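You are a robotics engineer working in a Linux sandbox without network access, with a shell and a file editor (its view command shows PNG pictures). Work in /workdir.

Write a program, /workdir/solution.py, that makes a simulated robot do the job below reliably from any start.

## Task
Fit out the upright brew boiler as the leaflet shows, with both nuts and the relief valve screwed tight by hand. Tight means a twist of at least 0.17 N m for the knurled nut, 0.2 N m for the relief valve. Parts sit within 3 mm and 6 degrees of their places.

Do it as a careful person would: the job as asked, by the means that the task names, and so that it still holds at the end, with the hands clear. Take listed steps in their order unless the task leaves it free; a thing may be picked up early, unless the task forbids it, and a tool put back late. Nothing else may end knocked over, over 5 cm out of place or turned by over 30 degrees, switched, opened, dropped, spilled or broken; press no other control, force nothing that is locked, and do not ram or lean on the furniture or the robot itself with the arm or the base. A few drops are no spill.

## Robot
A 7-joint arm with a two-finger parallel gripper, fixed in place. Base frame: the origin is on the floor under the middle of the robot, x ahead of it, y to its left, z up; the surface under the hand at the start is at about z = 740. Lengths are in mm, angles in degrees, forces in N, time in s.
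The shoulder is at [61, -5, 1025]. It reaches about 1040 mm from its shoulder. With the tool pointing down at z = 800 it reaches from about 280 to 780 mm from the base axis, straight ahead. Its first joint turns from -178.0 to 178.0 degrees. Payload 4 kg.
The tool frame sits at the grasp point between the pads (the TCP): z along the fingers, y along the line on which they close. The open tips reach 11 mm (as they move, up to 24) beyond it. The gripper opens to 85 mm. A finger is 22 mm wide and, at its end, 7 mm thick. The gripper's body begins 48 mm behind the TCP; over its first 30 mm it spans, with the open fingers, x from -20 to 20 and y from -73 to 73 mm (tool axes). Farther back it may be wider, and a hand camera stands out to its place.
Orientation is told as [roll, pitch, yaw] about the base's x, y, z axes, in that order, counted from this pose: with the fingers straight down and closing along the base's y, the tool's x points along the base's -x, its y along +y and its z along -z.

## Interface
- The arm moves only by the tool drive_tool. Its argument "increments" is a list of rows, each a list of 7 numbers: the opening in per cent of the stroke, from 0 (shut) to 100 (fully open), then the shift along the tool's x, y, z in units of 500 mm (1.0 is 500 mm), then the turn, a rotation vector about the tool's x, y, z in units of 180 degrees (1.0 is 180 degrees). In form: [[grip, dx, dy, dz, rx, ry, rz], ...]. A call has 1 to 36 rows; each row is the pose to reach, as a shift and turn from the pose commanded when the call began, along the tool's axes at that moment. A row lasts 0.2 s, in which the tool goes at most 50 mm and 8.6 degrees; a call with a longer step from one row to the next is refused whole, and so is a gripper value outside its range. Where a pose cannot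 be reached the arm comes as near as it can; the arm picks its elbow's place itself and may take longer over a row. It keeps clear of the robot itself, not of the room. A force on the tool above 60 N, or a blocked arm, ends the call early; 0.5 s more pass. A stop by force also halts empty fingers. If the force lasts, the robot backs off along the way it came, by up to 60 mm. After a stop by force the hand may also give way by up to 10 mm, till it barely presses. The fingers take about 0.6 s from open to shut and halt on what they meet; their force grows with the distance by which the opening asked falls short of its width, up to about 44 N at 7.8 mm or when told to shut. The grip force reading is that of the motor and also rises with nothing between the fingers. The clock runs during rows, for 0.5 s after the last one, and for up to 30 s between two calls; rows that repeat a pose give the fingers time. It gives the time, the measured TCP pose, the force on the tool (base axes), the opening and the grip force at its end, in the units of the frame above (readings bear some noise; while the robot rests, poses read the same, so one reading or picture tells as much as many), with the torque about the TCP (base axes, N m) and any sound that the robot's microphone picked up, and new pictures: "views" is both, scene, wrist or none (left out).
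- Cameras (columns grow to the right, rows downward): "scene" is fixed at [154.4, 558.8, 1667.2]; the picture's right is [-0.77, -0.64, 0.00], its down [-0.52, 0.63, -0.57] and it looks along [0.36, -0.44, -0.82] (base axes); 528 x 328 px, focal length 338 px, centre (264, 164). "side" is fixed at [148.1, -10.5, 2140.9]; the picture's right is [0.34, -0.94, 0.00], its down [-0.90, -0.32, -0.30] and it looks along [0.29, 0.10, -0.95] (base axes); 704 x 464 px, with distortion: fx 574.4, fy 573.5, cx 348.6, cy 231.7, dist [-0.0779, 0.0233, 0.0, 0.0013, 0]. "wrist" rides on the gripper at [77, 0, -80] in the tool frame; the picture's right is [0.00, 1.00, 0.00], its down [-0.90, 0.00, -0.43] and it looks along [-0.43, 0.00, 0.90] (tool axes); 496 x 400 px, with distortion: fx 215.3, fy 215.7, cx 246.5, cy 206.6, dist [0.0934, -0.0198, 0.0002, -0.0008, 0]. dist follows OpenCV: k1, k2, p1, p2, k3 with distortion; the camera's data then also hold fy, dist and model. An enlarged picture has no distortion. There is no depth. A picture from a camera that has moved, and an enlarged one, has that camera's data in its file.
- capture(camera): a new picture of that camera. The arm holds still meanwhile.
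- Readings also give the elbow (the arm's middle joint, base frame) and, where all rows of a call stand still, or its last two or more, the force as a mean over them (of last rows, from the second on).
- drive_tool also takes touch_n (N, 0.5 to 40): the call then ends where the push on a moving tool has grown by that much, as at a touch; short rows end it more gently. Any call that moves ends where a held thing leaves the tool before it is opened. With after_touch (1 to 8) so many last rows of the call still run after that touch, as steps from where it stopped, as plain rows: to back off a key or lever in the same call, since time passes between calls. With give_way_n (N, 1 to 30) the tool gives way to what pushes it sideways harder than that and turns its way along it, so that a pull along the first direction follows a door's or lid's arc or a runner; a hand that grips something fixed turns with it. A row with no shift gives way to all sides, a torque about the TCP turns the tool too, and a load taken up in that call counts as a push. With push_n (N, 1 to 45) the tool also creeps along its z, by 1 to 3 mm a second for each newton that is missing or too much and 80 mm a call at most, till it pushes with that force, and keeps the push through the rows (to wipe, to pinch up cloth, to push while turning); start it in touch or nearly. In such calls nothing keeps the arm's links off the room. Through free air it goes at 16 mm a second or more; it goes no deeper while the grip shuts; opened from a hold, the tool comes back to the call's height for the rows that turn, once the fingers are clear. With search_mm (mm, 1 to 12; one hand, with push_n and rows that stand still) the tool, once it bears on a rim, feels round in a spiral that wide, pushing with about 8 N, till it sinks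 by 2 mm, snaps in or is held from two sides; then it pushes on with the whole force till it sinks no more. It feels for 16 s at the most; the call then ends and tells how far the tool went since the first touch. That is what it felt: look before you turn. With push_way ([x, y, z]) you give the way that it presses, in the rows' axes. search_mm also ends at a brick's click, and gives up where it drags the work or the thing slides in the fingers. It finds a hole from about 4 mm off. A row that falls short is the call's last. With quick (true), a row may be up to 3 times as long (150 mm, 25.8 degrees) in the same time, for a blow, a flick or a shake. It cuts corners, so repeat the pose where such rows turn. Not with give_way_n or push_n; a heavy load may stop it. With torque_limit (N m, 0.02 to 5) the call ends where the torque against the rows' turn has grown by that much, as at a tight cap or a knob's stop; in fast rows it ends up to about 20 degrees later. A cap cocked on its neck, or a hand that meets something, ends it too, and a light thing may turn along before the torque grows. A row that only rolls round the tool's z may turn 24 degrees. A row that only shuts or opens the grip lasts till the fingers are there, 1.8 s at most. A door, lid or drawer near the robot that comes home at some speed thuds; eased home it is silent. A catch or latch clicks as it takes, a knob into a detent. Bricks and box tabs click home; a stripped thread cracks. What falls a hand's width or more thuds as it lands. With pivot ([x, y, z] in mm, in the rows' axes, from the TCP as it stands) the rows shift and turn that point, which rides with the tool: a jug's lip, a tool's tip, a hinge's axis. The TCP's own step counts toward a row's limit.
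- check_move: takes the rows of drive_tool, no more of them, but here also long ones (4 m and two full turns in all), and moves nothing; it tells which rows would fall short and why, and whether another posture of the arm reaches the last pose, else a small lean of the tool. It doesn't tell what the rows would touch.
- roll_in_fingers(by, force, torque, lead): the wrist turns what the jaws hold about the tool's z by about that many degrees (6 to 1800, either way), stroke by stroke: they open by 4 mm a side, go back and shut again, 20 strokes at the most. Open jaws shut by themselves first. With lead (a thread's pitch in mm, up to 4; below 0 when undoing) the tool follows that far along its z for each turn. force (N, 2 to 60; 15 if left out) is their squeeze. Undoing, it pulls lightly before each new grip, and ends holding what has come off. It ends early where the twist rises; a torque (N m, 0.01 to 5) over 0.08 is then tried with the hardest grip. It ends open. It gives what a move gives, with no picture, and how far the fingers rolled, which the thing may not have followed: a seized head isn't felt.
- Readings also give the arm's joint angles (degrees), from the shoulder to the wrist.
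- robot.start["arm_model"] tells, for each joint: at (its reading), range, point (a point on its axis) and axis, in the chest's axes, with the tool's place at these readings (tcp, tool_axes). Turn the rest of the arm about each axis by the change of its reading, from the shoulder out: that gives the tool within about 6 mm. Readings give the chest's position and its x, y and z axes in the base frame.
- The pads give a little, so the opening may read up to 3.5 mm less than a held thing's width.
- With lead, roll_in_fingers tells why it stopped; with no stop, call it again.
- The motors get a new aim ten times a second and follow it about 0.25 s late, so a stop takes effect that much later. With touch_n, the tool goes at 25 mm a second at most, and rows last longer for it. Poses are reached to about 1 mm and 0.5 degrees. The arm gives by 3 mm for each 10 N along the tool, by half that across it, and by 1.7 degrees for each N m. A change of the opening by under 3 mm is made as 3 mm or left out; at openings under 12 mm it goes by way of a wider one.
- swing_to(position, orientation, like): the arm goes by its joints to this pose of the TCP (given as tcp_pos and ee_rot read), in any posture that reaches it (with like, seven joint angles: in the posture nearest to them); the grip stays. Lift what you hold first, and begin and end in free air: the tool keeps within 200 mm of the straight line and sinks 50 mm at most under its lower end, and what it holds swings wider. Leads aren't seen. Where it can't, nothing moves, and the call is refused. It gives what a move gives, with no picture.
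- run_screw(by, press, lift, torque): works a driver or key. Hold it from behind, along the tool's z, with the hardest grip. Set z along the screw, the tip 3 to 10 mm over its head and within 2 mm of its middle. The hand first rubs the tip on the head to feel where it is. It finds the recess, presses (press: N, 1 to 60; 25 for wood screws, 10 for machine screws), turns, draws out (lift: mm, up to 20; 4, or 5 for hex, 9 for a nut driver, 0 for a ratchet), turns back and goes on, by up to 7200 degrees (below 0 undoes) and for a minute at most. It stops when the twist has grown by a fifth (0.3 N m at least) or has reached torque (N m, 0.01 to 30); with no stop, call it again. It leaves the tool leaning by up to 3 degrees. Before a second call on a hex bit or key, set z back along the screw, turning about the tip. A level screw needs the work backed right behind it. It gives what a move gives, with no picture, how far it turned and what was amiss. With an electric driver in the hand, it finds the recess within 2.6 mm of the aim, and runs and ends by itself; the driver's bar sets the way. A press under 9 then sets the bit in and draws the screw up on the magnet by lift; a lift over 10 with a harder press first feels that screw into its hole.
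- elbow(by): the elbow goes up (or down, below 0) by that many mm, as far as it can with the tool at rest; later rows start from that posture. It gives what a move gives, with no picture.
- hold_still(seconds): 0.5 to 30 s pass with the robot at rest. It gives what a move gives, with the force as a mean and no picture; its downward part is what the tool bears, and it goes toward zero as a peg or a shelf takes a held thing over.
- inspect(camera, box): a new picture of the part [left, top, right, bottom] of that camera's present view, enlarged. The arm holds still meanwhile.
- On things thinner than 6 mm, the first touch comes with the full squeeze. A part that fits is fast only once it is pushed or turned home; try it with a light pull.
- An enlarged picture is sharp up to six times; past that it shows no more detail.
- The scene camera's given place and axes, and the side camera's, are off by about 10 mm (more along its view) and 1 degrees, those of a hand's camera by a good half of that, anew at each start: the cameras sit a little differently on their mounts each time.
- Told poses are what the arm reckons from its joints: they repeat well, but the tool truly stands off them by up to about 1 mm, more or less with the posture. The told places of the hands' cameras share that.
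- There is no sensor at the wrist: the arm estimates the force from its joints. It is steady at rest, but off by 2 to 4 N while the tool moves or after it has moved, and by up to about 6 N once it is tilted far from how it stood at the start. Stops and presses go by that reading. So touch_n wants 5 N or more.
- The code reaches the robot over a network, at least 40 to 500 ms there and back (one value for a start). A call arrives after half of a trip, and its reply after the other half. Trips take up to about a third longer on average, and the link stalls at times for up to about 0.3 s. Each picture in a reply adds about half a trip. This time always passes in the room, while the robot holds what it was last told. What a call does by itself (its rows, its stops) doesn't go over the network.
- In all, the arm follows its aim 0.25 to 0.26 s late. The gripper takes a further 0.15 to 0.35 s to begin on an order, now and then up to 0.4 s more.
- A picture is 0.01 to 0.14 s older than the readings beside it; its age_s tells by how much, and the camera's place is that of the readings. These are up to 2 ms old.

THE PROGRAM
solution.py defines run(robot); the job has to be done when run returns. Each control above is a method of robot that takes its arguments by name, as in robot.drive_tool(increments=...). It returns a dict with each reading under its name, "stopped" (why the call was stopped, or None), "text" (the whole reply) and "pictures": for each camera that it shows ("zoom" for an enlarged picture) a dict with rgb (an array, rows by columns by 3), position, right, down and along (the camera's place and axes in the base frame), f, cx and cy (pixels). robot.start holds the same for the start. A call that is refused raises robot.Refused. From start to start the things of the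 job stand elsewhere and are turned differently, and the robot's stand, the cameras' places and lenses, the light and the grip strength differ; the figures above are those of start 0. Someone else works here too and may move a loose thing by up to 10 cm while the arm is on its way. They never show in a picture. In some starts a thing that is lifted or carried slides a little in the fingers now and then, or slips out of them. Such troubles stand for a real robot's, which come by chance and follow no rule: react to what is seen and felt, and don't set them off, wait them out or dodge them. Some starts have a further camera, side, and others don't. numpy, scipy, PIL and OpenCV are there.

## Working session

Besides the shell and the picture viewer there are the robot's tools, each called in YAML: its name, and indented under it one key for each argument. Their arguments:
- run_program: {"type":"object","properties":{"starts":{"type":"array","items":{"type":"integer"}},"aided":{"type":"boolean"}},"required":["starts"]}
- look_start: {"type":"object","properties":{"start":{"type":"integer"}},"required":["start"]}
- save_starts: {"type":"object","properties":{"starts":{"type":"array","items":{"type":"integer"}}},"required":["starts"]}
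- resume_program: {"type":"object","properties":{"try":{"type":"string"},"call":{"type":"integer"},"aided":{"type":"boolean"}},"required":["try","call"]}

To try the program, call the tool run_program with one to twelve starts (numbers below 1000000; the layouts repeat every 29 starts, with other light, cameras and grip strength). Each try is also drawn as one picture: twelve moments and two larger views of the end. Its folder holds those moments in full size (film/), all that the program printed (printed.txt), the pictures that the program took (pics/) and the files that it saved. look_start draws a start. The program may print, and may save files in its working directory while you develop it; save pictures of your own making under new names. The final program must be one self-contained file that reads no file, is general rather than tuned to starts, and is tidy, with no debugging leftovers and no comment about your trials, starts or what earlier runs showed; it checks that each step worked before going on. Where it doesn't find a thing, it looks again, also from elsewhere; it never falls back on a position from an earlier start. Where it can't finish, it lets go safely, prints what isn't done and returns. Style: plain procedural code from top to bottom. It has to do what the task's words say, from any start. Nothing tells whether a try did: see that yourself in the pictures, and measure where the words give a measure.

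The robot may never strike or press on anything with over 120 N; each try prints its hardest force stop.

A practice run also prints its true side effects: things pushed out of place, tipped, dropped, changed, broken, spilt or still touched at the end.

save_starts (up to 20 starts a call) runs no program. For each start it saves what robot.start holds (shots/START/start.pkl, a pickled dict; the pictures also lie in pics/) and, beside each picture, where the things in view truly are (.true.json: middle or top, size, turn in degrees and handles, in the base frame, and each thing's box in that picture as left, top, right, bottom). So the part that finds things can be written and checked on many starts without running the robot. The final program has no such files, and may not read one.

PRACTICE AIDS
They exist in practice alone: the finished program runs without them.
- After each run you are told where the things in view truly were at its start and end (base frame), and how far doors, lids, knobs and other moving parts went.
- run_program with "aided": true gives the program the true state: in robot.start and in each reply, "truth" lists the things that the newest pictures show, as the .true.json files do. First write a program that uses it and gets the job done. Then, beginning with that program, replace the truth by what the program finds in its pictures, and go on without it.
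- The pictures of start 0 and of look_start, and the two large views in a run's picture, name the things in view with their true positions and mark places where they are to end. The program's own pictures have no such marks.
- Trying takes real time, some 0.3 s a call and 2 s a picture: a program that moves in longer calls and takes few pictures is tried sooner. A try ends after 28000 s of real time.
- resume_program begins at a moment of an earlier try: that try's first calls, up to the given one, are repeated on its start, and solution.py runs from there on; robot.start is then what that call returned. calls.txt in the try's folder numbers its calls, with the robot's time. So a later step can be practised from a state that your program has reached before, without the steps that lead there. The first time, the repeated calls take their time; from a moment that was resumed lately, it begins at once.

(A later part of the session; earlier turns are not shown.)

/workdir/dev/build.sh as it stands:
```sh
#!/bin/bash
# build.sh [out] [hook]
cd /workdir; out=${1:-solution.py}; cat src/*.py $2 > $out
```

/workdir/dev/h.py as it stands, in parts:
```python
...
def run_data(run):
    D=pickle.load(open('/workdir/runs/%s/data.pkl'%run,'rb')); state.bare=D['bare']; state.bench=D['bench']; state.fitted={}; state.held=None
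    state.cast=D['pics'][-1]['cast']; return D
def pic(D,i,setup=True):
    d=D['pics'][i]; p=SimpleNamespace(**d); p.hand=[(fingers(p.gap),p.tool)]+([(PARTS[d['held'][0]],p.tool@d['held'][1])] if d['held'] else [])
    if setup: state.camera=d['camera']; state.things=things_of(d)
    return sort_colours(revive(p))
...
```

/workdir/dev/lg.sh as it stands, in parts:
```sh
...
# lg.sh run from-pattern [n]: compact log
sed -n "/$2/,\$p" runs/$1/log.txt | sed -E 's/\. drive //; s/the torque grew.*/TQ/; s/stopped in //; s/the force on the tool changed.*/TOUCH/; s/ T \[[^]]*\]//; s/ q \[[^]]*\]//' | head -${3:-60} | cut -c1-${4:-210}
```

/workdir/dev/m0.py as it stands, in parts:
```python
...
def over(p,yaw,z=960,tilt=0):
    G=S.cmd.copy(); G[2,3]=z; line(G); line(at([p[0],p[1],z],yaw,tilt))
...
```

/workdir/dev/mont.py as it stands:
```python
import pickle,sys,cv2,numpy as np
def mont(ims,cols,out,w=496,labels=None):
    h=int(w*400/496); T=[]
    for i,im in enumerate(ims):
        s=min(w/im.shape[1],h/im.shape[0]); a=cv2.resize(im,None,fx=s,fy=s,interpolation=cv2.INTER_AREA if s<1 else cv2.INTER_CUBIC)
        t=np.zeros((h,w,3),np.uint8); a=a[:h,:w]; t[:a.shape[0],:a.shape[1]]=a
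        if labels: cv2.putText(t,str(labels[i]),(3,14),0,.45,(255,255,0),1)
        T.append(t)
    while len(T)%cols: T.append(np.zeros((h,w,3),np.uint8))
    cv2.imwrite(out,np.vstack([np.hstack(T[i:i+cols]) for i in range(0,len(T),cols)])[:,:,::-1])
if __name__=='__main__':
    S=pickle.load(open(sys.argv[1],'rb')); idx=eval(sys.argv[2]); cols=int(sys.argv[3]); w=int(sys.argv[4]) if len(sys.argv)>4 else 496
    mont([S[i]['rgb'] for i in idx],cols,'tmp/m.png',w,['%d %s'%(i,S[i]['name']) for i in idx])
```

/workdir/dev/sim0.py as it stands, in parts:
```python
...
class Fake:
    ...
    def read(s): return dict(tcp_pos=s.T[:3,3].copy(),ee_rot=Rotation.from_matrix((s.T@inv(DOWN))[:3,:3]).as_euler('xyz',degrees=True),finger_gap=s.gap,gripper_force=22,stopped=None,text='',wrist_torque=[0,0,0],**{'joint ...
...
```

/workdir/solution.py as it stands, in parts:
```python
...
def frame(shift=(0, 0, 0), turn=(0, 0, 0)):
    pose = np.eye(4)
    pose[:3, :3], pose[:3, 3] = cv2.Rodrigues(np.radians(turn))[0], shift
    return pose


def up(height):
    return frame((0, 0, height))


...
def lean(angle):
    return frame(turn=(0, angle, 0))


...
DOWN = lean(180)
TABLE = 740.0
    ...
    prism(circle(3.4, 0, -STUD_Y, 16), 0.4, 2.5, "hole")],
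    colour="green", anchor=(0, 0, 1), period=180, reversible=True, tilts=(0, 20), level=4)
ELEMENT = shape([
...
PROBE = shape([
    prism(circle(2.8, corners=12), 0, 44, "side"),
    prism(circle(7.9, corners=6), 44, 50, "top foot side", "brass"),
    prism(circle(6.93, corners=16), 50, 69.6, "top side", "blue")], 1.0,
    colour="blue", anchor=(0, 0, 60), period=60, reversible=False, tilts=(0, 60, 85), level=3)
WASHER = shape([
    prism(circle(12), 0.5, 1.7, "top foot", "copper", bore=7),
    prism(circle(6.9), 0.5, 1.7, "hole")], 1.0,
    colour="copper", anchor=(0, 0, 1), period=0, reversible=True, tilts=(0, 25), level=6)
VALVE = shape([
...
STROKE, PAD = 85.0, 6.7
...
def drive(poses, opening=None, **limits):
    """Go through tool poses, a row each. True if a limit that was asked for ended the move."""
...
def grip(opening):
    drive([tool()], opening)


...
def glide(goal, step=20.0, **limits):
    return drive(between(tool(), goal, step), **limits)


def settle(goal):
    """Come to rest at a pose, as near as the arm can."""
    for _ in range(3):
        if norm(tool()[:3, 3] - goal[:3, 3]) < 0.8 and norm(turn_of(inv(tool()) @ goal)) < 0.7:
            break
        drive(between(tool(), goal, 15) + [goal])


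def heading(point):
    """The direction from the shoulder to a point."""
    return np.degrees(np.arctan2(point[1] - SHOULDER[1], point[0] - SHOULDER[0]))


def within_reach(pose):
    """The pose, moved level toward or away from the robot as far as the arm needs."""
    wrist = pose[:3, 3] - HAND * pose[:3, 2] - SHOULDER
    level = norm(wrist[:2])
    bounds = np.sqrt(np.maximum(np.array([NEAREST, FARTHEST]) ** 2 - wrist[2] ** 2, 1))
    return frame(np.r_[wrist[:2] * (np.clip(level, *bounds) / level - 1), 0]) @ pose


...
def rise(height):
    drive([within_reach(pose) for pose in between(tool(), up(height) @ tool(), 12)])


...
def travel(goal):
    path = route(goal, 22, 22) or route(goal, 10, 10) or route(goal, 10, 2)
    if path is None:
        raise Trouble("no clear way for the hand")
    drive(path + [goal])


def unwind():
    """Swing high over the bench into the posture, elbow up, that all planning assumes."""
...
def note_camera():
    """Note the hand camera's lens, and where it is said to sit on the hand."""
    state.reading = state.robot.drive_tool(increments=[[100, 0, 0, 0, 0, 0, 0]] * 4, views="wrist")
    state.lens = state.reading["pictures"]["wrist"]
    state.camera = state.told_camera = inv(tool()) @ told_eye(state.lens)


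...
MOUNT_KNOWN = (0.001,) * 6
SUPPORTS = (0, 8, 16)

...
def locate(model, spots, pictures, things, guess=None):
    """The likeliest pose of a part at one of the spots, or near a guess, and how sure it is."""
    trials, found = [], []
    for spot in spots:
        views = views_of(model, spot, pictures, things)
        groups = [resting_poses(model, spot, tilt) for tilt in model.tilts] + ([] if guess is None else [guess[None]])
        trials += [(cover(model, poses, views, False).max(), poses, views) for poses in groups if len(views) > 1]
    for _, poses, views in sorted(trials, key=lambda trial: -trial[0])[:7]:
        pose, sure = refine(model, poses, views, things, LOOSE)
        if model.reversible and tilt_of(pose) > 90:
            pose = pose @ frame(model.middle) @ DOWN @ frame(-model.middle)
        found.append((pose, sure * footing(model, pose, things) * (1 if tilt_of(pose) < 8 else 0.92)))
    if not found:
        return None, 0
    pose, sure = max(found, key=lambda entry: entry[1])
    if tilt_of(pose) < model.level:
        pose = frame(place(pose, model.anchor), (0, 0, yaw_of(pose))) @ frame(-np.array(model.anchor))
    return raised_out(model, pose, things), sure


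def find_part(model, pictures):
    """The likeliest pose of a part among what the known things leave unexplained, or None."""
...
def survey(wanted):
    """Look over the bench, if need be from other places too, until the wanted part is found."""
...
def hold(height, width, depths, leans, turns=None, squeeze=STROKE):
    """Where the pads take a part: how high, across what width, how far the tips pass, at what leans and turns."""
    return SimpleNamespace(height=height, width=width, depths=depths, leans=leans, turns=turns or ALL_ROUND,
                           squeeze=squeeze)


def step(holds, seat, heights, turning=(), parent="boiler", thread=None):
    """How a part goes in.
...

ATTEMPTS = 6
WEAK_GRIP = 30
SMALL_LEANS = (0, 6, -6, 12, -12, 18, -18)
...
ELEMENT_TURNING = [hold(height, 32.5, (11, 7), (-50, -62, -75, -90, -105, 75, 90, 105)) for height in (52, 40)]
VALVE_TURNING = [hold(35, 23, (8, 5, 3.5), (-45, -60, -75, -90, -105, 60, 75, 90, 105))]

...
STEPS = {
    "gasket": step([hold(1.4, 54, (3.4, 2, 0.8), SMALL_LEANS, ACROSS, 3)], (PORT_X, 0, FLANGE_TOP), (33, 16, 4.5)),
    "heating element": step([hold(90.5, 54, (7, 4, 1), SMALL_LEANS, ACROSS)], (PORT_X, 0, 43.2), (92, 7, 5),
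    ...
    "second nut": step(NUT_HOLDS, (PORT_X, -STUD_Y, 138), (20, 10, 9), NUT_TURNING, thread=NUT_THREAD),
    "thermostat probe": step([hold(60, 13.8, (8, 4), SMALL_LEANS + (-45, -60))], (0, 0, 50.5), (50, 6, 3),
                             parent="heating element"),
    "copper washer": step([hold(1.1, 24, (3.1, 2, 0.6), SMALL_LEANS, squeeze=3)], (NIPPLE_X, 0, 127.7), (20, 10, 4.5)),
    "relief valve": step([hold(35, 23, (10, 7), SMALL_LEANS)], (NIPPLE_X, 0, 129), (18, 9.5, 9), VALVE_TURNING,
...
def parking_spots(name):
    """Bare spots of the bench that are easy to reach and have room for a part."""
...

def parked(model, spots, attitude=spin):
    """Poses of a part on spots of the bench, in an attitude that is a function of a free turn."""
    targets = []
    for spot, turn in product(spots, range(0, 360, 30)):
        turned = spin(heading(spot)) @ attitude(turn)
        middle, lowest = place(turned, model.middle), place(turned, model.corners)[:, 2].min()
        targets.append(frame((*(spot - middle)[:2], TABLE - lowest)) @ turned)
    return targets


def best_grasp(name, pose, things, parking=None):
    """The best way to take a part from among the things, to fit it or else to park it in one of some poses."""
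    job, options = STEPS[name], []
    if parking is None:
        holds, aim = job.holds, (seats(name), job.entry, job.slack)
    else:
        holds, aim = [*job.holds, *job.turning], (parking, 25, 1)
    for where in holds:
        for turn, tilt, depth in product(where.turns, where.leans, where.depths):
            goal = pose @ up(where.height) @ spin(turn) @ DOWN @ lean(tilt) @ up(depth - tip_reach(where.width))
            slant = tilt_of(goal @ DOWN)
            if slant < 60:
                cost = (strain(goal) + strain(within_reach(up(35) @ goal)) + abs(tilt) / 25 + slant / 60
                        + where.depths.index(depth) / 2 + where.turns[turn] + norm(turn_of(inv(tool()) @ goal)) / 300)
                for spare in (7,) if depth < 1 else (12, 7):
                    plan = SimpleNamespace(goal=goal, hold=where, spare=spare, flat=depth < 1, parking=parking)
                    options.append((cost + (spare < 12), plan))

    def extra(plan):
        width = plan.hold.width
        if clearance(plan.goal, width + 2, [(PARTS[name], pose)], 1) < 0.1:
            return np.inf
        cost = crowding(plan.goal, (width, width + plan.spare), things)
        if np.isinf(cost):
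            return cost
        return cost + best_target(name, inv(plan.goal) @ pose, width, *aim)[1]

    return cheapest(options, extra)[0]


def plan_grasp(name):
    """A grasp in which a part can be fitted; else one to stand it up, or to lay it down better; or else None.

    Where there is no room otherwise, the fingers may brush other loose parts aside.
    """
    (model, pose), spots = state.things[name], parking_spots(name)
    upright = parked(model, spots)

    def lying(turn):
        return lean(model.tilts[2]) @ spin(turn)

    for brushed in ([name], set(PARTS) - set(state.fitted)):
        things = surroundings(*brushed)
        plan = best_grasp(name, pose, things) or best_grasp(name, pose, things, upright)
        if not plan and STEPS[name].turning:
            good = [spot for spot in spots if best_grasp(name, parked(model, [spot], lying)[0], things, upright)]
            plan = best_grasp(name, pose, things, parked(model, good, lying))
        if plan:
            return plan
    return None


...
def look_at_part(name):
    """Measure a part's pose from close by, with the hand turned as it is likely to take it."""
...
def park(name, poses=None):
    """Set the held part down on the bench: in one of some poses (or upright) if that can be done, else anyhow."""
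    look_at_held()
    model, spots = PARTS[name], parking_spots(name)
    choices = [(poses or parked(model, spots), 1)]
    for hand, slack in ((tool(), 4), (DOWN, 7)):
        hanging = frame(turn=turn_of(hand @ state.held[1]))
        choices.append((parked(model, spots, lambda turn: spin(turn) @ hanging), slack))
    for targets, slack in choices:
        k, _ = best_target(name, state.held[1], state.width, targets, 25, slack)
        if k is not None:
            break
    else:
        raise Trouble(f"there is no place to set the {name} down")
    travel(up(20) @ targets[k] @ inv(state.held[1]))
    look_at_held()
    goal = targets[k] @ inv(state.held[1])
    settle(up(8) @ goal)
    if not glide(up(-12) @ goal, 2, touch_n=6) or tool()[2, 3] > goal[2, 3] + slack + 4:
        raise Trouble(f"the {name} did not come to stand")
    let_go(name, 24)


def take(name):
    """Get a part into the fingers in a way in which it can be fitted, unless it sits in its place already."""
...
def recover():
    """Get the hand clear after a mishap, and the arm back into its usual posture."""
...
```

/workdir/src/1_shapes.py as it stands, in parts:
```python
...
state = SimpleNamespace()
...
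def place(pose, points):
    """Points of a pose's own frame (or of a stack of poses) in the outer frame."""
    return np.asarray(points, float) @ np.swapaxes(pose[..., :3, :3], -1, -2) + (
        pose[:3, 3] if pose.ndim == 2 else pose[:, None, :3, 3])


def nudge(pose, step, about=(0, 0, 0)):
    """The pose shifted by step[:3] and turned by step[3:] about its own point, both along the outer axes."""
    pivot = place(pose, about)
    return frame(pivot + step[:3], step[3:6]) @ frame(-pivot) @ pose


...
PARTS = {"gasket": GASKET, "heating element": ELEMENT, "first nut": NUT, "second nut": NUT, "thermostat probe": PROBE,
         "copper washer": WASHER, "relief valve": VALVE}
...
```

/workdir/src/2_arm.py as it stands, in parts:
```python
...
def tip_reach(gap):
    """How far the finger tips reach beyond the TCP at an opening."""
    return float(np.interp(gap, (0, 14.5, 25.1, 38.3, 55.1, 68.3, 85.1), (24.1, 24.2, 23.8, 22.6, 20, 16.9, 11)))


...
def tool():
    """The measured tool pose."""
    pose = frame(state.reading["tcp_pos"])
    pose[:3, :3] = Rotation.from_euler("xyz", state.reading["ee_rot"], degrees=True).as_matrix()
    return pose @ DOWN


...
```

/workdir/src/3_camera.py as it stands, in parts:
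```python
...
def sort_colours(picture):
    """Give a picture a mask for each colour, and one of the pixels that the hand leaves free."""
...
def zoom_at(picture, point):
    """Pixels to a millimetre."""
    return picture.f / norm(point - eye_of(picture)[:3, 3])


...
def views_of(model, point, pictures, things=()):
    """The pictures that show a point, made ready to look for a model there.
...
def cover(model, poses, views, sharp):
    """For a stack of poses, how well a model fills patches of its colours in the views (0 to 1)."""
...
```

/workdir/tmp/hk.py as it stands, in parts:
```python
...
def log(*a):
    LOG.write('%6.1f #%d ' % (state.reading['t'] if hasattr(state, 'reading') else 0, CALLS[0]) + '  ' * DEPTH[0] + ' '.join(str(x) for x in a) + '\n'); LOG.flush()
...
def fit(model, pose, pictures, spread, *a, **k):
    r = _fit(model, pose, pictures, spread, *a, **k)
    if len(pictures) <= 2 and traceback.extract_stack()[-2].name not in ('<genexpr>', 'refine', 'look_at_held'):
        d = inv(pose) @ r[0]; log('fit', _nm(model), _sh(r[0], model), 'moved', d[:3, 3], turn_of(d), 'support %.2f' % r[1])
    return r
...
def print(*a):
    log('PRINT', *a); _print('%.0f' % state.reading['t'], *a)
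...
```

View /workdir/tmp/m.png

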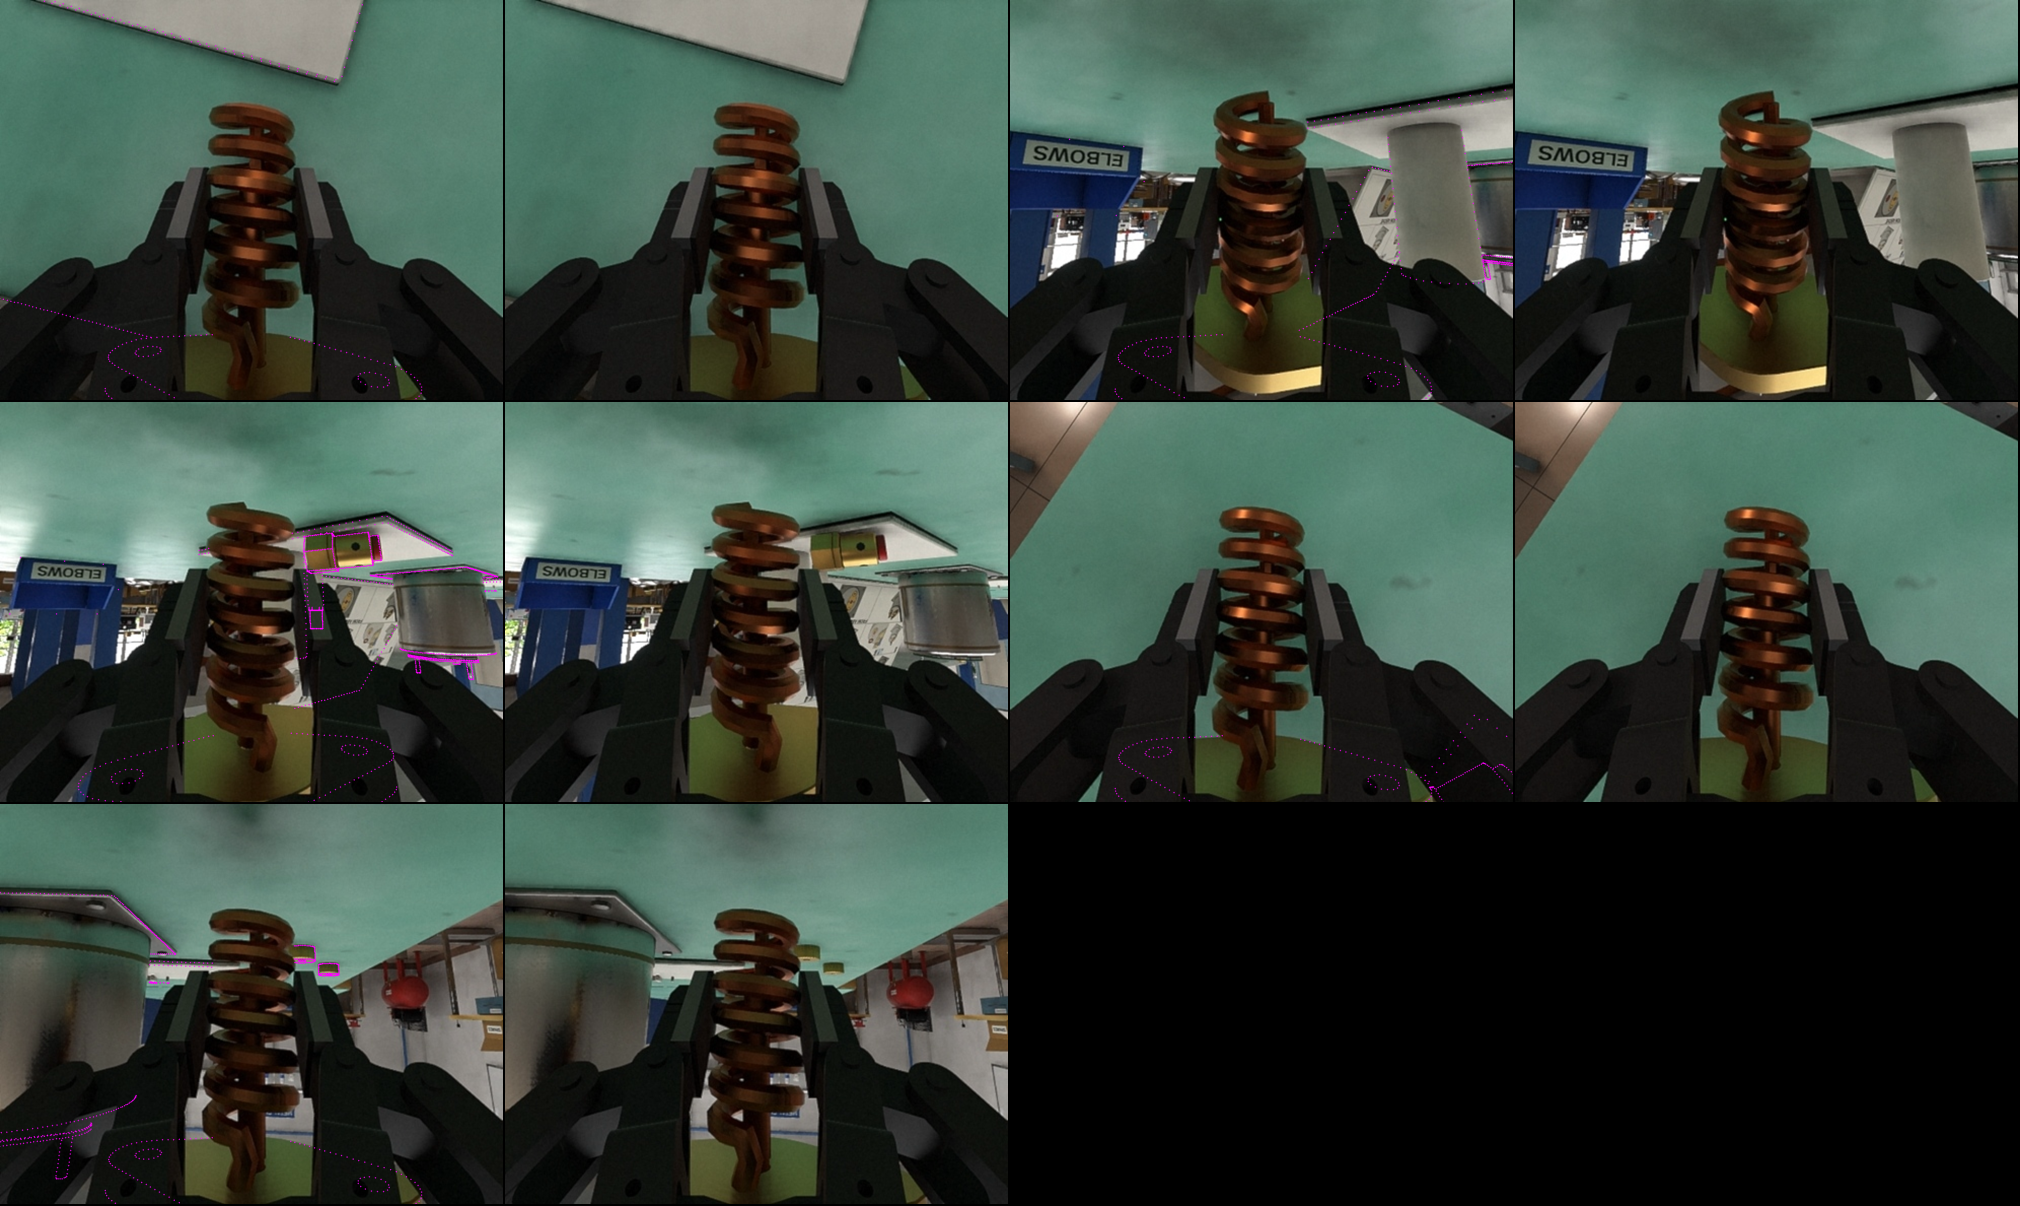

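```bash
cd /workdir; cat > dev/h1.py <<'E'
exec(open('/workdir/dev/h.py').read())
D=run_data(sys.argv[1])
for i in eval(sys.argv[2]):
    picture=pic(D,i); d=D['pics'][i]; model,grasp=PARTS[d['held'][0]],d['held'][1]; state.width=picture.gap
    anchor=place(picture.tool@grasp,model.anchor); picture.hand,hand=picture.hand[:1],picture.tool
    views,bp=views_of(model,anchor,[sort_colours(picture)]),(0,0,tip_reach(state.width)-6); out=[]
    for swing in range(-40,41,8):
        guess=nudge(hand@grasp,np.r_[0,0,0,swing*hand[:3,1]],place(inv(grasp),bp))
        pose,support=fit(model,guess,views,(1,1,.7,.3,.3,1),round(2+1.2*zoom_at(picture,anchor)))
        out.append('%d:%.2f/%.2f'%(swing,cover(model,pose[None],views,True)[0],support))
    print(i,' '.join(out))
E
python3 dev/h1.py 022_start10 "[35,36,51,52,67,68]";python3 dev/h1.py 018_start19 "[35,36]"; python3 dev/h1.py 021_start5 "[36,38]"; grep -c . /dev/null; grep -h "held moved False" runs/01[5-9]*/log.txt runs/02*/log.txt | cut -c1-200
```

```text
35 -40:0.54/0.22 -32:0.50/0.42 -24:0.48/0.00 -16:0.44/0.00 -8:0.40/0.00 0:0.38/0.29 8:0.34/0.10 16:0.32/0.00 24:0.37/0.07 32:0.38/0.05 40:0.41/0.05
36 -40:0.51/0.26 -32:0.46/0.16 -24:0.57/0.00 -16:0.55/0.00 -8:0.52/0.00 0:0.53/0.02 8:0.53/0.04 16:0.50/0.00 24:0.50/0.01 32:0.52/0.04 40:0.52/0.06
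51 -40:0.55/0.23 -32:0.45/0.37 -24:0.45/0.00 -16:0.42/0.00 -8:0.40/0.00 0:0.40/0.39 8:0.40/0.08 16:0.38/0.01 24:0.37/0.05 32:0.39/0.02 40:0.42/0.05
52 -40:0.51/0.29 -32:0.47/0.21 -24:0.40/0.00 -16:0.39/0.00 -8:0.36/0.00 0:0.38/0.02 8:0.38/0.03 16:0.37/0.03 24:0.39/0.10 32:0.39/0.05 40:0.39/0.10
67 -40:0.56/0.27 -32:0.46/0.38 -24:0.45/0.00 -16:0.44/0.00 -8:0.41/0.00 0:0.39/0.25 8:0.35/0.01 16:0.35/0.00 24:0.39/0.07 32:0.39/0.09 40:0.41/0.04
68 -40:0.56/0.23 -32:0.48/0.32 -24:0.48/0.00 -16:0.45/0.00 -8:0.41/0.00 0:0.38/0.24 8:0.36/0.07 16:0.37/0.09 24:0.40/0.06 32:0.36/0.13 40:0.39/0.03
35 -40:0.36/0.11 -32:0.31/0.18 -24:0.35/0.09 -16:0.42/0.21 -8:0.54/0.31 0:0.60/0.70 8:0.52/0.26 16:0.42/0.20 24:0.36/0.16 32:0.26/0.16 40:0.18/0.15
36 -40:0.15/0.14 -32:0.18/0.20 -24:0.24/0.11 -16:0.38/0.12 -8:0.44/0.28 0:0.47/0.74 8:0.37/0.26 16:0.29/0.23 24:0.25/0.15 32:0.13/0.16 40:0.06/0.15
36 -40:0.57/0.36 -32:0.57/0.38 -24:0.58/0.42 -16:0.63/0.37 -8:0.69/0.46 0:0.72/0.81 8:0.59/0.57 16:0.37/0.33 24:0.24/0.28 32:0.12/0.25 40:0.14/0.17
38 -40:0.69/0.74 -32:0.67/0.60 -24:0.60/0.63 -16:0.51/0.45 -8:0.39/0.58 0:0.30/0.51 8:0.28/0.42 16:0.35/0.32 24:0.37/0.24 32:0.29/0.21 40:0.23/0.23
0
 850.9 #422     held moved False [0. 0. 0.] [-0.  0.  0.] world [705.7 158.5 957.9] yaw -11.7 tilt 0.6 truth [([701.0, 147.0, 977.0], -93.0, 45)]
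 850.9 #423       held moved False [0. 0. 0.] [-0.  0.  0.] world [705.7 158.5 957.9] yaw -11.7 tilt 0.6 truth [([701.0, 146.0, 977.0], -93.0, 45)]
 859.3 #426     held moved False [0. 0. 0.] [-0.  0.  0.] world [731.6 130.2 957.6] yaw -101.8 tilt 0.2 truth [([719.0, 134.0, 977.0], 176.0, 45)]
 859.3 #427       held moved False [0. 0. 0.] [-0.  0.  0.] world [731.6 130.2 957.6] yaw -101.8 tilt 0.2 truth [([719.0, 134.0, 977.0], 176.0, 45)]
 904.0 #451     held moved False [0. 0. 0.] [-0.  0.  0.] world [734.9 128.2 958.4] yaw -102.2 tilt 0.5 truth [([719.0, 133.0, 981.0], 175.0, 46)]
 904.0 #452       held moved False [0. 0. 0.] [-0.  0.  0.] world [734.9 128.2 958.4] yaw -102.2 tilt 0.5 truth [([719.0, 133.0, 981.0], 175.0, 46)]
 214.6 #108       held moved False [0. 0. 0.] [ 0. -0.  0.] world [ 595.7 -315.   814.5] yaw 59.6 tilt 0.1 truth [([603.0, -308.0, 808.0], -119.0, 31)]
 295.6 #154       held moved False [0. 0. 0.] [ 0. -0. -0.] world [ 444.6 -304.2  814.3] yaw 21.4 tilt 0.2 truth [([449.0, -301.0, 811.0], -159.0, 13)]
 373.1 #199       held moved False [0. 0. 0.] [-0. -0. -0.] world [ 479.  -288.3  797.1] yaw 42.6 tilt 83.1 truth [([477.0, -290.0, 796.0], -90.0, 83)]
 379.2 #201       held moved False [0. 0. 0.] [-0. -0. -0.] world [460.8  80.7 814.1] yaw 101.2 tilt 0.3 truth [([461.0, 80.0, 811.0], -79.0, 1)]
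```

```bash
cd /workdir; cat > dev/sub.py <<'E'
def sub(f,a,b,n=1):
    f='/workdir/src/'+[x for x in __import__('os').listdir('/workdir/src') if x.startswith(str(f))][0]
    s=open(f).read(); assert s.count(a)==n,(f,a,s.count(a)); open(f,'w').write(s.replace(a,b))
def cut(f,a,b,new):
    f='/workdir/src/'+[x for x in __import__('os').listdir('/workdir/src') if x.startswith(str(f))][0]
    s=open(f).read(); i=s.index(a); j=s.index(b,i) if b else len(s); open(f,'w').write(s[:i]+new+s[j:])
E
python3 - <<'E'
exec(open('/workdir/dev/sub.py').read())
sub(1,'tilts=(0, 20), level=4','tilts=(0, 20), level=7')
sub(1,'tilts=(0, 25), level=6','tilts=(0, 25), level=10')
sub(1,'tilts=(0, 60, 85), level=3','tilts=(0, 60, 88), level=3')
sub(4,'SUPPORTS = (0, 8, 16)','SUPPORTS = np.array([0, 8, 16, 120])')
sub(4,'''@ frame(-np.array(model.anchor))
    return raised_out''','''@ frame(-np.array(model.anchor))
        drop = min(pose[2, 3] - TABLE - SUPPORTS, key=abs)
        if model.reversible and abs(drop) < 3:
            return up(-drop) @ pose, sure
    return raised_out''')
sub(5,'ATTEMPTS = 6','ATTEMPTS = 8')
sub(5,'(3.4, 2, 0.8)','(3.4, 2, 0.2)')
sub(5,'(3.1, 2, 0.6)','(3.1, 2, 0)')
sub(5,'''    "thermostat probe": step([hold(60, 13.8, (8, 4), SMALL_LEANS + (-45, -60))], (0, 0, 50.5), (50, 6, 3),
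                             parent="heating element"),
''','''    "thermostat probe": step(PROBE_HOLDS, (0, 0, 50.5), (50, 6, 3), PROBE_TURNING, "heating element"),
''')
sub(5,'''VALVE_TURNING = [''','''PROBE_HOLDS = [hold(60, 13.8, (8, 4), SMALL_LEANS + (-45,)), hold(62, 13.8, (4, 2), (-60, -68, -76, -90))]
PROBE_TURNING = [hold(60, 13.8, (4, 2), (75, 90, 105, -105))]
VALVE_TURNING = [''')
sub(5,'''(parking, 25, 1)''','''(parking, 25, parking_slack(name))''')
sub(5,'''def parked(model''','''def parking_slack(name):
    """From how high a part may be let down onto the bench: a flat one cannot fall over."""
    return 7 if PARTS[name].reversible else 1


def parked(model''')
sub(5,'''(poses or parked(model, spots), 1)]''','''(poses or parked(model, spots), parking_slack(name))]''')
sub(5,'''    upright = parked(model, spots)
''','''    upright = None if model is PROBE else parked(model, spots)
''')
sub(5,'''best_grasp(name, pose, things) or best_grasp(name, pose, things, upright)''','''best_grasp(name, pose, things) or (upright and best_grasp(name, pose, things, upright))''')
sub(5,'''    Where there is no room otherwise, the fingers''','''    The probe cannot stand. Where there is no room otherwise, the fingers''')
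E
cat > dev/e6.py <<'E'

def drop(name, where, h, tilt=0):
    take(name)
    g = frame(where + (0, 0, h), (0, 0, heading(where) + 270)) @ DOWN @ lean(tilt)
    travel(within_reach(g)); state.things[name] = state.held[0], tool() @ state.held[1]; state.held = None; grip(state.width + 25); log('DROPPED', name)
    state.robot.hold_still(seconds=1); recover()
def _run(robot):
    vars(state).update(robot=robot, reading=robot.start, calibrated=False, cast=None, opening=STROKE, held=None, width=0, things={}, fitted={})
    unwind(); note_camera(); survey('gasket'); name = 'copper washer'
    drop(name, parking_spots(name)[0], 28); state.things[name] = WASHER, frame((*state.things[name][1][:2, 3], TABLE))
    for press, close, mode in [(0, 21, 0), (2, 21, 0), (4, 21, 0), (0, 0, 0), (2, 0, 0), (0, 21, 8), (0, 21, 15), (-0.5, 21, 0), (1, 21, 0), (3, 21, 0), (2, 21, 0), (0, 21, 0)]:
        try:
            look_at_part(name); plan = plan_grasp(name); grip(31)
            travel(plan.goal @ up(-25)); settle(plan.goal @ up(-8)); glide(plan.goal @ up(5), 2, touch_n=8); z0 = tool()[2, 3]; f0 = state.reading['force']
            t = tool()
            if mode: drive([t] * 6, close, push_n=mode)
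            else: drive([t @ up(press)] * 2); f0 = state.reading['force']; drive([t @ up(press)], close)
            g1, z1, f1 = state.reading['finger_gap'], tool()[2, 3], state.reading['force']
            rise(12); tr = [x['centre'] for x in state.robot.capture(camera='wrist')['truth'] if 'washer' in x['name']]
            print(press, close, mode, 'z', round(z0, 1), f0, '->', round(z1, 1), f1, 'gap', g1, state.reading['finger_gap'], tr, tool()[:3, 3])
            glide(up(1.5) @ t); grip(33); rise(30)
        except Trouble as e:
            print(e); recover(); survey(name)
E
cat dev/hook_log.py dev/e6.py > tmp/hk.py; dev/build.sh solution.py tmp/hk.py
```

```text
(no output)
```

run_program:
  starts: [10,3]
  aided: true

```text
start 10: the program ran to its end; ended at 760 s after 400 calls; force stops 0; side effects: none; picture: runs/023_start10/film.png
truly, at the start (base frame, mm): upright brew boiler middle [615.0, 193.0, 816.0], turned 84.0 degrees; flange gasket middle [663.0, 448.0, 757.0], turned -103.0 degrees; coiled heating element middle [528.0, 51.0, 762.0], turned -26.0 degrees; thermostat probe middle [624.0, -82.0, 787.0], turned -101.0 degrees; copper washer middle [641.0, 365.0, 757.0], turned -103.0 degrees; knurled nut middle [392.0, 372.0, 746.0], turned 76.0 degrees; knurled nut middle [431.0, 268.0, 746.0], turned -77.0 degrees; relief valve middle [498.0, -185.0, 760.0], turned -123.0 degrees
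truly, at the end (base frame, mm): upright brew boiler middle [615.0, 193.0, 816.0], turned 84.0 degrees; flange gasket middle [663.0, 448.0, 757.0], turned -103.0 degrees; coiled heating element middle [528.0, 51.0, 762.0], turned -26.0 degrees; thermostat probe middle [624.0, -82.0, 787.0], turned -101.0 degrees; copper washer middle [445.0, -306.0, 741.0], turned -141.0 degrees; knurled nut middle [392.0, 372.0, 746.0], turned 76.0 degrees; knurled nut middle [431.0, 268.0, 746.0], turned -77.0 degrees; relief valve middle [498.0, -185.0, 760.0], turned -123.0 degrees; kitting board middle [570.0, -122.0, 790.0], turned -101.0 degrees; brass elbow middle [861.0, -335.0, 752.0], turned -160.0 degrees
121 stopped in row 1: the held thing left the tool; the commanded pose is now the measured one
187 stopped in row 1: the held thing left the tool; the commanded pose is now the measured one
254 4 21 0 z 763.6 [1.2, 3.3, 10.9] -> 765.7 [-2.6, 5.0, 26.9] gap 17.9 17.9 [[448.0, -305.0, 741.0]] [ 448.2 -305.5  766.4]
274 stopped in row 1: the held thing left the tool; the commanded pose is now the measured one
342 stopped in row 2: the held thing left the tool; the commanded pose is now the measured one
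407 stopped in row 6: the held thing left the tool; the commanded pose is now the measured one
473 stopped in row 5: the held thing left the tool; the commanded pose is now the measured one
541 -0.5 21 0 z 763.8 [3.1, -0.8, 1.9] -> 766.3 [2.6, 0.5, 4.0] gap 20.8 20.8 [[452.0, -305.0, 741.0]] [ 454.1 -305.9  777. ]
558 stopped in row 1: the held thing left the tool; the commanded pose is now the measured one
624 stopped in row 1: the held thing left the tool; the commanded pose is now the measured one
689 stopped in row 1: the held thing left the tool; the commanded pose is now the measured one
756 0 21 0 z 763.5 [0.3, 1.1, 0.2] -> 766.4 [2.3, -1.0, 4.4] gap 19.2 21.3 [[446.0, -306.0, 741.0]] [ 450.2 -305.4  775.1]

start 3: the program ran to its end; ended at 640 s after 363 calls; force stops 0; side effects: none; picture: runs/023_start3/film.png
truly, at the start (base frame, mm): upright brew boiler middle [536.0, 217.0, 816.0], turned -2.0 degrees; flange gasket middle [658.0, 469.0, 757.0], turned -97.0 degrees; coiled heating element middle [634.0, 13.0, 790.0], turned -26.0 degrees; thermostat probe middle [645.0, -66.0, 787.0], turned -93.0 degrees; copper washer middle [645.0, 385.0, 757.0], turned -97.0 degrees; knurled nut middle [438.0, 354.0, 746.0], turned 63.0 degrees; knurled nut middle [591.0, 370.0, 754.0], turned -15.0 degrees; relief valve middle [559.0, -109.0, 760.0], turned -45.0 degrees
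truly, at the end (base frame, mm): upright brew boiler middle [536.0, 217.0, 816.0], turned -2.0 degrees; flange gasket middle [658.0, 469.0, 757.0], turned -97.0 degrees; coiled heating element middle [634.0, 13.0, 790.0], turned -26.0 degrees; thermostat probe middle [645.0, -66.0, 787.0], turned -93.0 degrees; copper washer middle [453.0, -293.0, 741.0], turned -137.0 degrees; knurled nut middle [438.0, 354.0, 746.0], turned 63.0 degrees; knurled nut middle [591.0, 370.0, 754.0], turned -15.0 degrees; relief valve middle [559.0, -109.0, 760.0], turned -45.0 degrees; kitting board middle [598.0, -114.0, 790.0], turned -93.0 degrees; brass elbow middle [861.0, -335.0, 752.0], turned -160.0 degrees; brass elbow middle [861.0, -286.0, 752.0], turned 154.0 degrees
118 stopped in row 1: the held thing left the tool; the commanded pose is now the measured one
178 stopped in row 2: the held thing left the tool; the commanded pose is now the measured one
244 stopped in row 1: the held thing left the tool; the commanded pose is now the measured one
311 stopped in row 1: the held thing left the tool; the commanded pose is now the measured one
376 stopped in row 1: the held thing left the tool; the commanded pose is now the measured one
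440 stopped in row 2: the held thing left the tool; the commanded pose is now the measured one
505 0 21 15 z 763.4 [-0.6, 0.4, 7.7] -> 765.4 [-1.1, 1.0, 16.5] gap 21.2 21.2 [[446.0, -293.0, 741.0]] [ 443.2 -292.5  770.2]
522 -0.5 21 0 z 763.2 [-0.4, 1.5, 8.8] -> 765.5 [-0.7, 0.3, 10.0] gap 20.8 20.8 [[448.0, -293.0, 741.0]] [ 447.5 -293.1  773.1]
539 1 21 0 z 763.3 [0.4, 1.2, 4.0] -> 765.5 [-0.9, 0.5, 8.5] gap 21.6 21.6 [[450.0, -293.0, 741.0]] [ 450.7 -293.5  772.8]
557 3 21 0 z 763.2 [-1.2, 1.3, 7.9] -> 765.2 [-2.6, 2.4, 16.6] gap 21.2 20.8 [[449.0, -293.0, 741.0]] [ 447.8 -292.6  768.9]
574 stopped in row 1: the held thing left the tool; the commanded pose is now the measured one
637 0 21 0 z 763.2 [0.6, -0.5, 1.6] -> 765.6 [0.5, -0.8, 5.5] gap 20.8 20.8 [[452.0, -293.0, 741.0]] [ 450.6 -293.2  775. ]
```

```bash
cd /workdir; F='s/\. drive //; s/stopped in //; s/the force on the tool changed.*/TOUCH/; s/ q \[[^]]*\]//; s/; the commanded.*//; s/ +/ /g'
sed -n '/DROPPED/,$p' runs/023_start3/log.txt | grep -A4 "touch_n': 8" | grep -v "snap\|recover\|^--" | sed -E "$F" | cut -c1-190 | head -42; sed -n '/DROPPED/,$p' runs/023_start3/log.txt | grep "locate copper" | cut -c1-170 | head -6
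```

```text
 113.2 #59 n=7 g=31.0 {'touch_n': 8} -> [444.1, -287.3, 763.0] [-0.1, -0.2, -122.8] gap 30.8 F [-1.8, 2.1, 9.6] T [-0.12, -0.14, 0.03] 
 115.2 #60 n=2 g=31.0 -> [444.1, -287.4, 763.0] [-0.1, -0.2, -122.8] gap 30.8 F [-1.9, 2.0, 9.8] T [-0.11, -0.15, 0.04] 
 116.2 #61 n=1 g=21.0 -> [444.9, -288.1, 765.7] [0.4, -0.4, -122.7] gap 20.8 F [1.8, 1.2, 2.9] T [-0.25, 0.4, -0.07] row 1: the held thing left the tool
 117.9 #61 PRINT row 1: the held thing left the tool
 173.0 #92 n=7 g=31.0 {'touch_n': 8} -> [447.8, -289.9, 763.1] [0.1, -0.1, 88.2] gap 31.2 F [-1.5, 1.3, 7.9] T [-0.35, 0.07, 0.0] 
 174.9 #93 n=2 g=31.0 -> [447.8, -289.9, 763.1] [0.0, -0.1, 88.2] gap 31.2 F [-2.6, 1.9, 12.0] T [-0.32, 0.1, 0.0] 
 175.9 #94 n=1 g=21.0 -> [449.6, -291.3, 765.6] [-0.2, 0.1, 88.3] gap 18.5 F [-0.8, 2.3, 18.8] T [-0.31, 0.26, -0.13] 
 177.2 #95 n=2 g=21.0 -> [447.2, -289.9, 768.1] [0.1, -0.1, 88.2] gap 17.6 F [1.0, 0.1, 0.5] T [-0.22, 0.12, -0.14] row 2: the held thing left the tool
 178.3 #95 PRINT row 2: the held thing left the tool
 238.1 #126 n=7 g=31.0 {'touch_n': 8} -> [448.4, -289.9, 763.0] [0.0, 0.0, 107.8] gap 30.8 F [-1.1, 2.5, 10.1] T [-0.37, 0.15, 0.03] 
 240.1 #127 n=2 g=31.0 -> [448.6, -289.8, 762.9] [0.1, 0.0, 107.8] gap 31.2 F [-3.1, 4.0, 18.1] T [-0.3, 0.17, 0.04] 
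 241.1 #128 n=1 g=21.0 -> [448.8, -291.1, 765.5] [0.1, 0.4, 107.8] gap 18.5 F [-4.4, 3.3, 26.8] T [-0.17, 0.41, -0.18] 
 242.4 #129 n=1 g=21.0 -> [447.7, -289.8, 765.6] [0.1, 0.1, 107.8] gap 21.2 F [0.1, 1.1, 2.4] T [-0.28, 0.13, -0.16] row 1: the held thing left the tool
 243.9 #129 PRINT row 1: the held thing left the tool
 305.5 #162 n=7 g=31.0 {'touch_n': 8} -> [447.9, -289.7, 763.4] [-0.2, -0.2, 99.6] gap 30.8 F [0.1, 1.0, 3.3] T [-0.44, 0.19, 0.18] row 7: TOUCH
 307.8 #163 n=2 g=31.0 -> [447.8, -289.6, 763.4] [-0.2, -0.2, 99.7] gap 30.8 F [0.0, 1.1, 2.9] T [-0.43, 0.19, 0.19] 
 308.8 #164 n=1 g=0.0 -> [447.7, -290.2, 765.8] [-0.2, -0.1, 99.6] gap 0.0 F [-0.8, 1.0, 7.3] T [-0.34, 0.14, 0.01] 
 310.1 #165 n=1 g=0.0 -> [446.9, -289.5, 775.2] [-0.3, -0.2, 99.6] gap 0.0 F [-0.2, 0.3, -0.6] T [-0.17, 0.21, -0.06] row 1: the held thing left the tool
 310.9 #165 PRINT row 1: the held thing left the tool
 370.8 #196 n=7 g=31.0 {'touch_n': 8} -> [442.7, -291.2, 763.2] [0.1, 0.1, 87.6] gap 31.6 F [-1.1, 1.1, 9.0] T [0.05, 0.18, 0.14] 
 372.8 #197 n=2 g=31.0 -> [442.8, -291.2, 763.1] [0.2, 0.1, 87.6] gap 32.0 F [-1.8, 1.7, 13.1] T [0.08, 0.24, 0.14] 
 373.8 #198 n=1 g=0.0 -> [443.3, -292.2, 765.9] [-0.2, 0.1, 87.4] gap 0.4 F [-2.3, 1.7, 16.7] T [-0.18, 0.27, -0.07] 
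 375.3 #199 n=1 g=0.0 -> [442.3, -290.9, 767.6] [-0.2, 0.1, 87.4] gap 0.0 F [0.5, 0.6, 0.6] T [-0.01, 0.24, -0.07] row 1: the held thing left the tool
 376.3 #199 PRINT row 1: the held thing left the tool
 436.4 #230 n=7 g=31.0 {'touch_n': 8} -> [447.7, -291.9, 763.5] [-0.1, 0.5, 102.5] gap 31.6 F [-0.2, 0.4, 7.1] T [-0.12, 0.3, 0.0] 
 438.4 #231 n=6 g=21.0 {'push_n': 8} -> [448.2, -291.5, 766.0] [0.0, 0.2, 102.5] gap 21.2 F [-0.2, 0.7, 1.4] T [-0.09, 0.09, -0.09] row 2: the held thing left the tool
 439.9 #231 PRINT row 2: the held thing left the tool
 439.9 #232 n=1 g=31.2 -> [448.2, -291.5, 766.0] [0.0, 0.3, 102.5] gap 31.2 F [-0.1, 0.6, 1.2] T [-0.09, 0.1, -0.1] 
 498.9 #262 n=7 g=31.0 {'touch_n': 8} -> [443.8, -292.4, 763.4] [-0.3, 0.1, 92.9] gap 30.8 F [-0.6, 0.4, 7.7] T [0.03, 0.18, 0.02] 
 500.9 #263 n=6 g=21.0 {'push_n': 15} -> [445.2, -293.0, 765.4] [-0.8, 0.3, 93.0] gap 21.2 F [-1.1, 1.0, 16.5] T [-0.22, -0.2, -0.18] 
 503.8 #264 n=1 g=21.0 -> [443.2, -292.5, 770.2] [-0.4, -0.2, 93.0] gap 21.2 F [-0.1, 1.0, 0.5] T [-0.29, 0.06, -0.12] 
 505.1 #265 . capture {'camera': 'wrist'} None None None F None None 
 505.1 #265 PRINT 0 21 15 z 763.4 [-0.6, 0.4, 7.7] -> 765.4 [-1.1, 1.0, 16.5] gap 21.2 21.2 [[446.0, -293.0, 741.0]] [ 443.2 -292.5 770.2]
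 516.7 #276 n=7 g=31.0 {'touch_n': 8} -> [447.6, -293.6, 763.2] [0.1, -0.1, 89.1] gap 30.4 F [-0.6, 1.4, 8.7] T [-0.33, 0.43, 0.04] 
 518.7 #277 n=2 g=31.0 -> [447.7, -293.6, 763.2] [0.1, -0.1, 89.1] gap 30.4 F [-0.4, 1.5, 8.8] T [-0.33, 0.44, 0.03] 
 519.7 #278 n=1 g=21.0 -> [447.9, -293.8, 765.5] [0.0, 0.2, 89.1] gap 20.8 F [-0.7, 0.3, 10.0] T [-0.26, 0.27, -0.07] 
 521.4 #279 n=1 g=21.0 -> [447.5, -293.1, 773.1] [0.1, 0.0, 89.1] gap 20.8 F [0.6, 1.7, 0.5] T [-0.36, 0.26, -0.2] 
 522.2 #280 . capture {'camera': 'wrist'} None None None F None None 
 533.2 #291 n=7 g=31.0 {'touch_n': 8} -> [451.2, -293.4, 763.3] [0.1, 0.0, 88.1] gap 30.8 F [0.1, 0.6, 1.6] T [-0.13, 0.09, -0.13] row 7: TOUCH
 535.6 #292 n=2 g=31.0 -> [450.8, -293.6, 763.2] [0.1, 0.0, 88.1] gap 30.8 F [0.4, 1.2, 4.0] T [-0.08, 0.14, -0.11] 
 536.6 #293 n=1 g=21.0 -> [451.5, -294.0, 765.5] [-0.1, 0.3, 88.0] gap 21.6 F [-0.9, 0.5, 8.5] T [0.05, 0.07, -0.12] 
 537.9 #294 n=1 g=21.0 -> [450.7, -293.5, 772.8] [0.0, 0.2, 88.0] gap 21.6 F [-1.2, 1.3, -1.0] T [-0.3, 0.04, -0.11] 
 108.7 #55 < locate copper washer [ 444.  -287.2  741.1] yaw -2.8 tilt 0.0 sure 0.77 truth [([444.0, -288.0, 741.0], -138.0, 0)] cpu 0.1
 146.6 #84   < locate copper washer [ 447.1 -290.3  741.1] yaw -10.3 tilt 0.0 sure 0.46 truth [([448.0, -290.0, 741.0], -136.0, 0)] cpu 0.6
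 168.2 #88 < locate copper washer [ 447.4 -289.8  741.1] yaw -1.6 tilt 0.0 sure 0.75 truth [([448.0, -290.0, 741.0], -136.0, 0)] cpu 0.1
 210.7 #118   < locate copper washer [ 448.4 -290.6  741.1] yaw -2.8 tilt 0.0 sure 0.50 truth [([449.0, -290.0, 741.0], -136.0, 0)] cpu 0.6
 232.9 #122 < locate copper washer [ 448.4 -290.   741.1] yaw -12.1 tilt 0.0 sure 0.76 truth [([449.0, -290.0, 741.0], -136.0, 0)] cpu 0.2
 276.8 #152   < locate copper washer [ 447.7 -290.5  741.1] yaw -3.1 tilt 0.0 sure 0.52 truth [([448.0, -290.0, 741.0], -136.0, 0)] cpu 0.6
```

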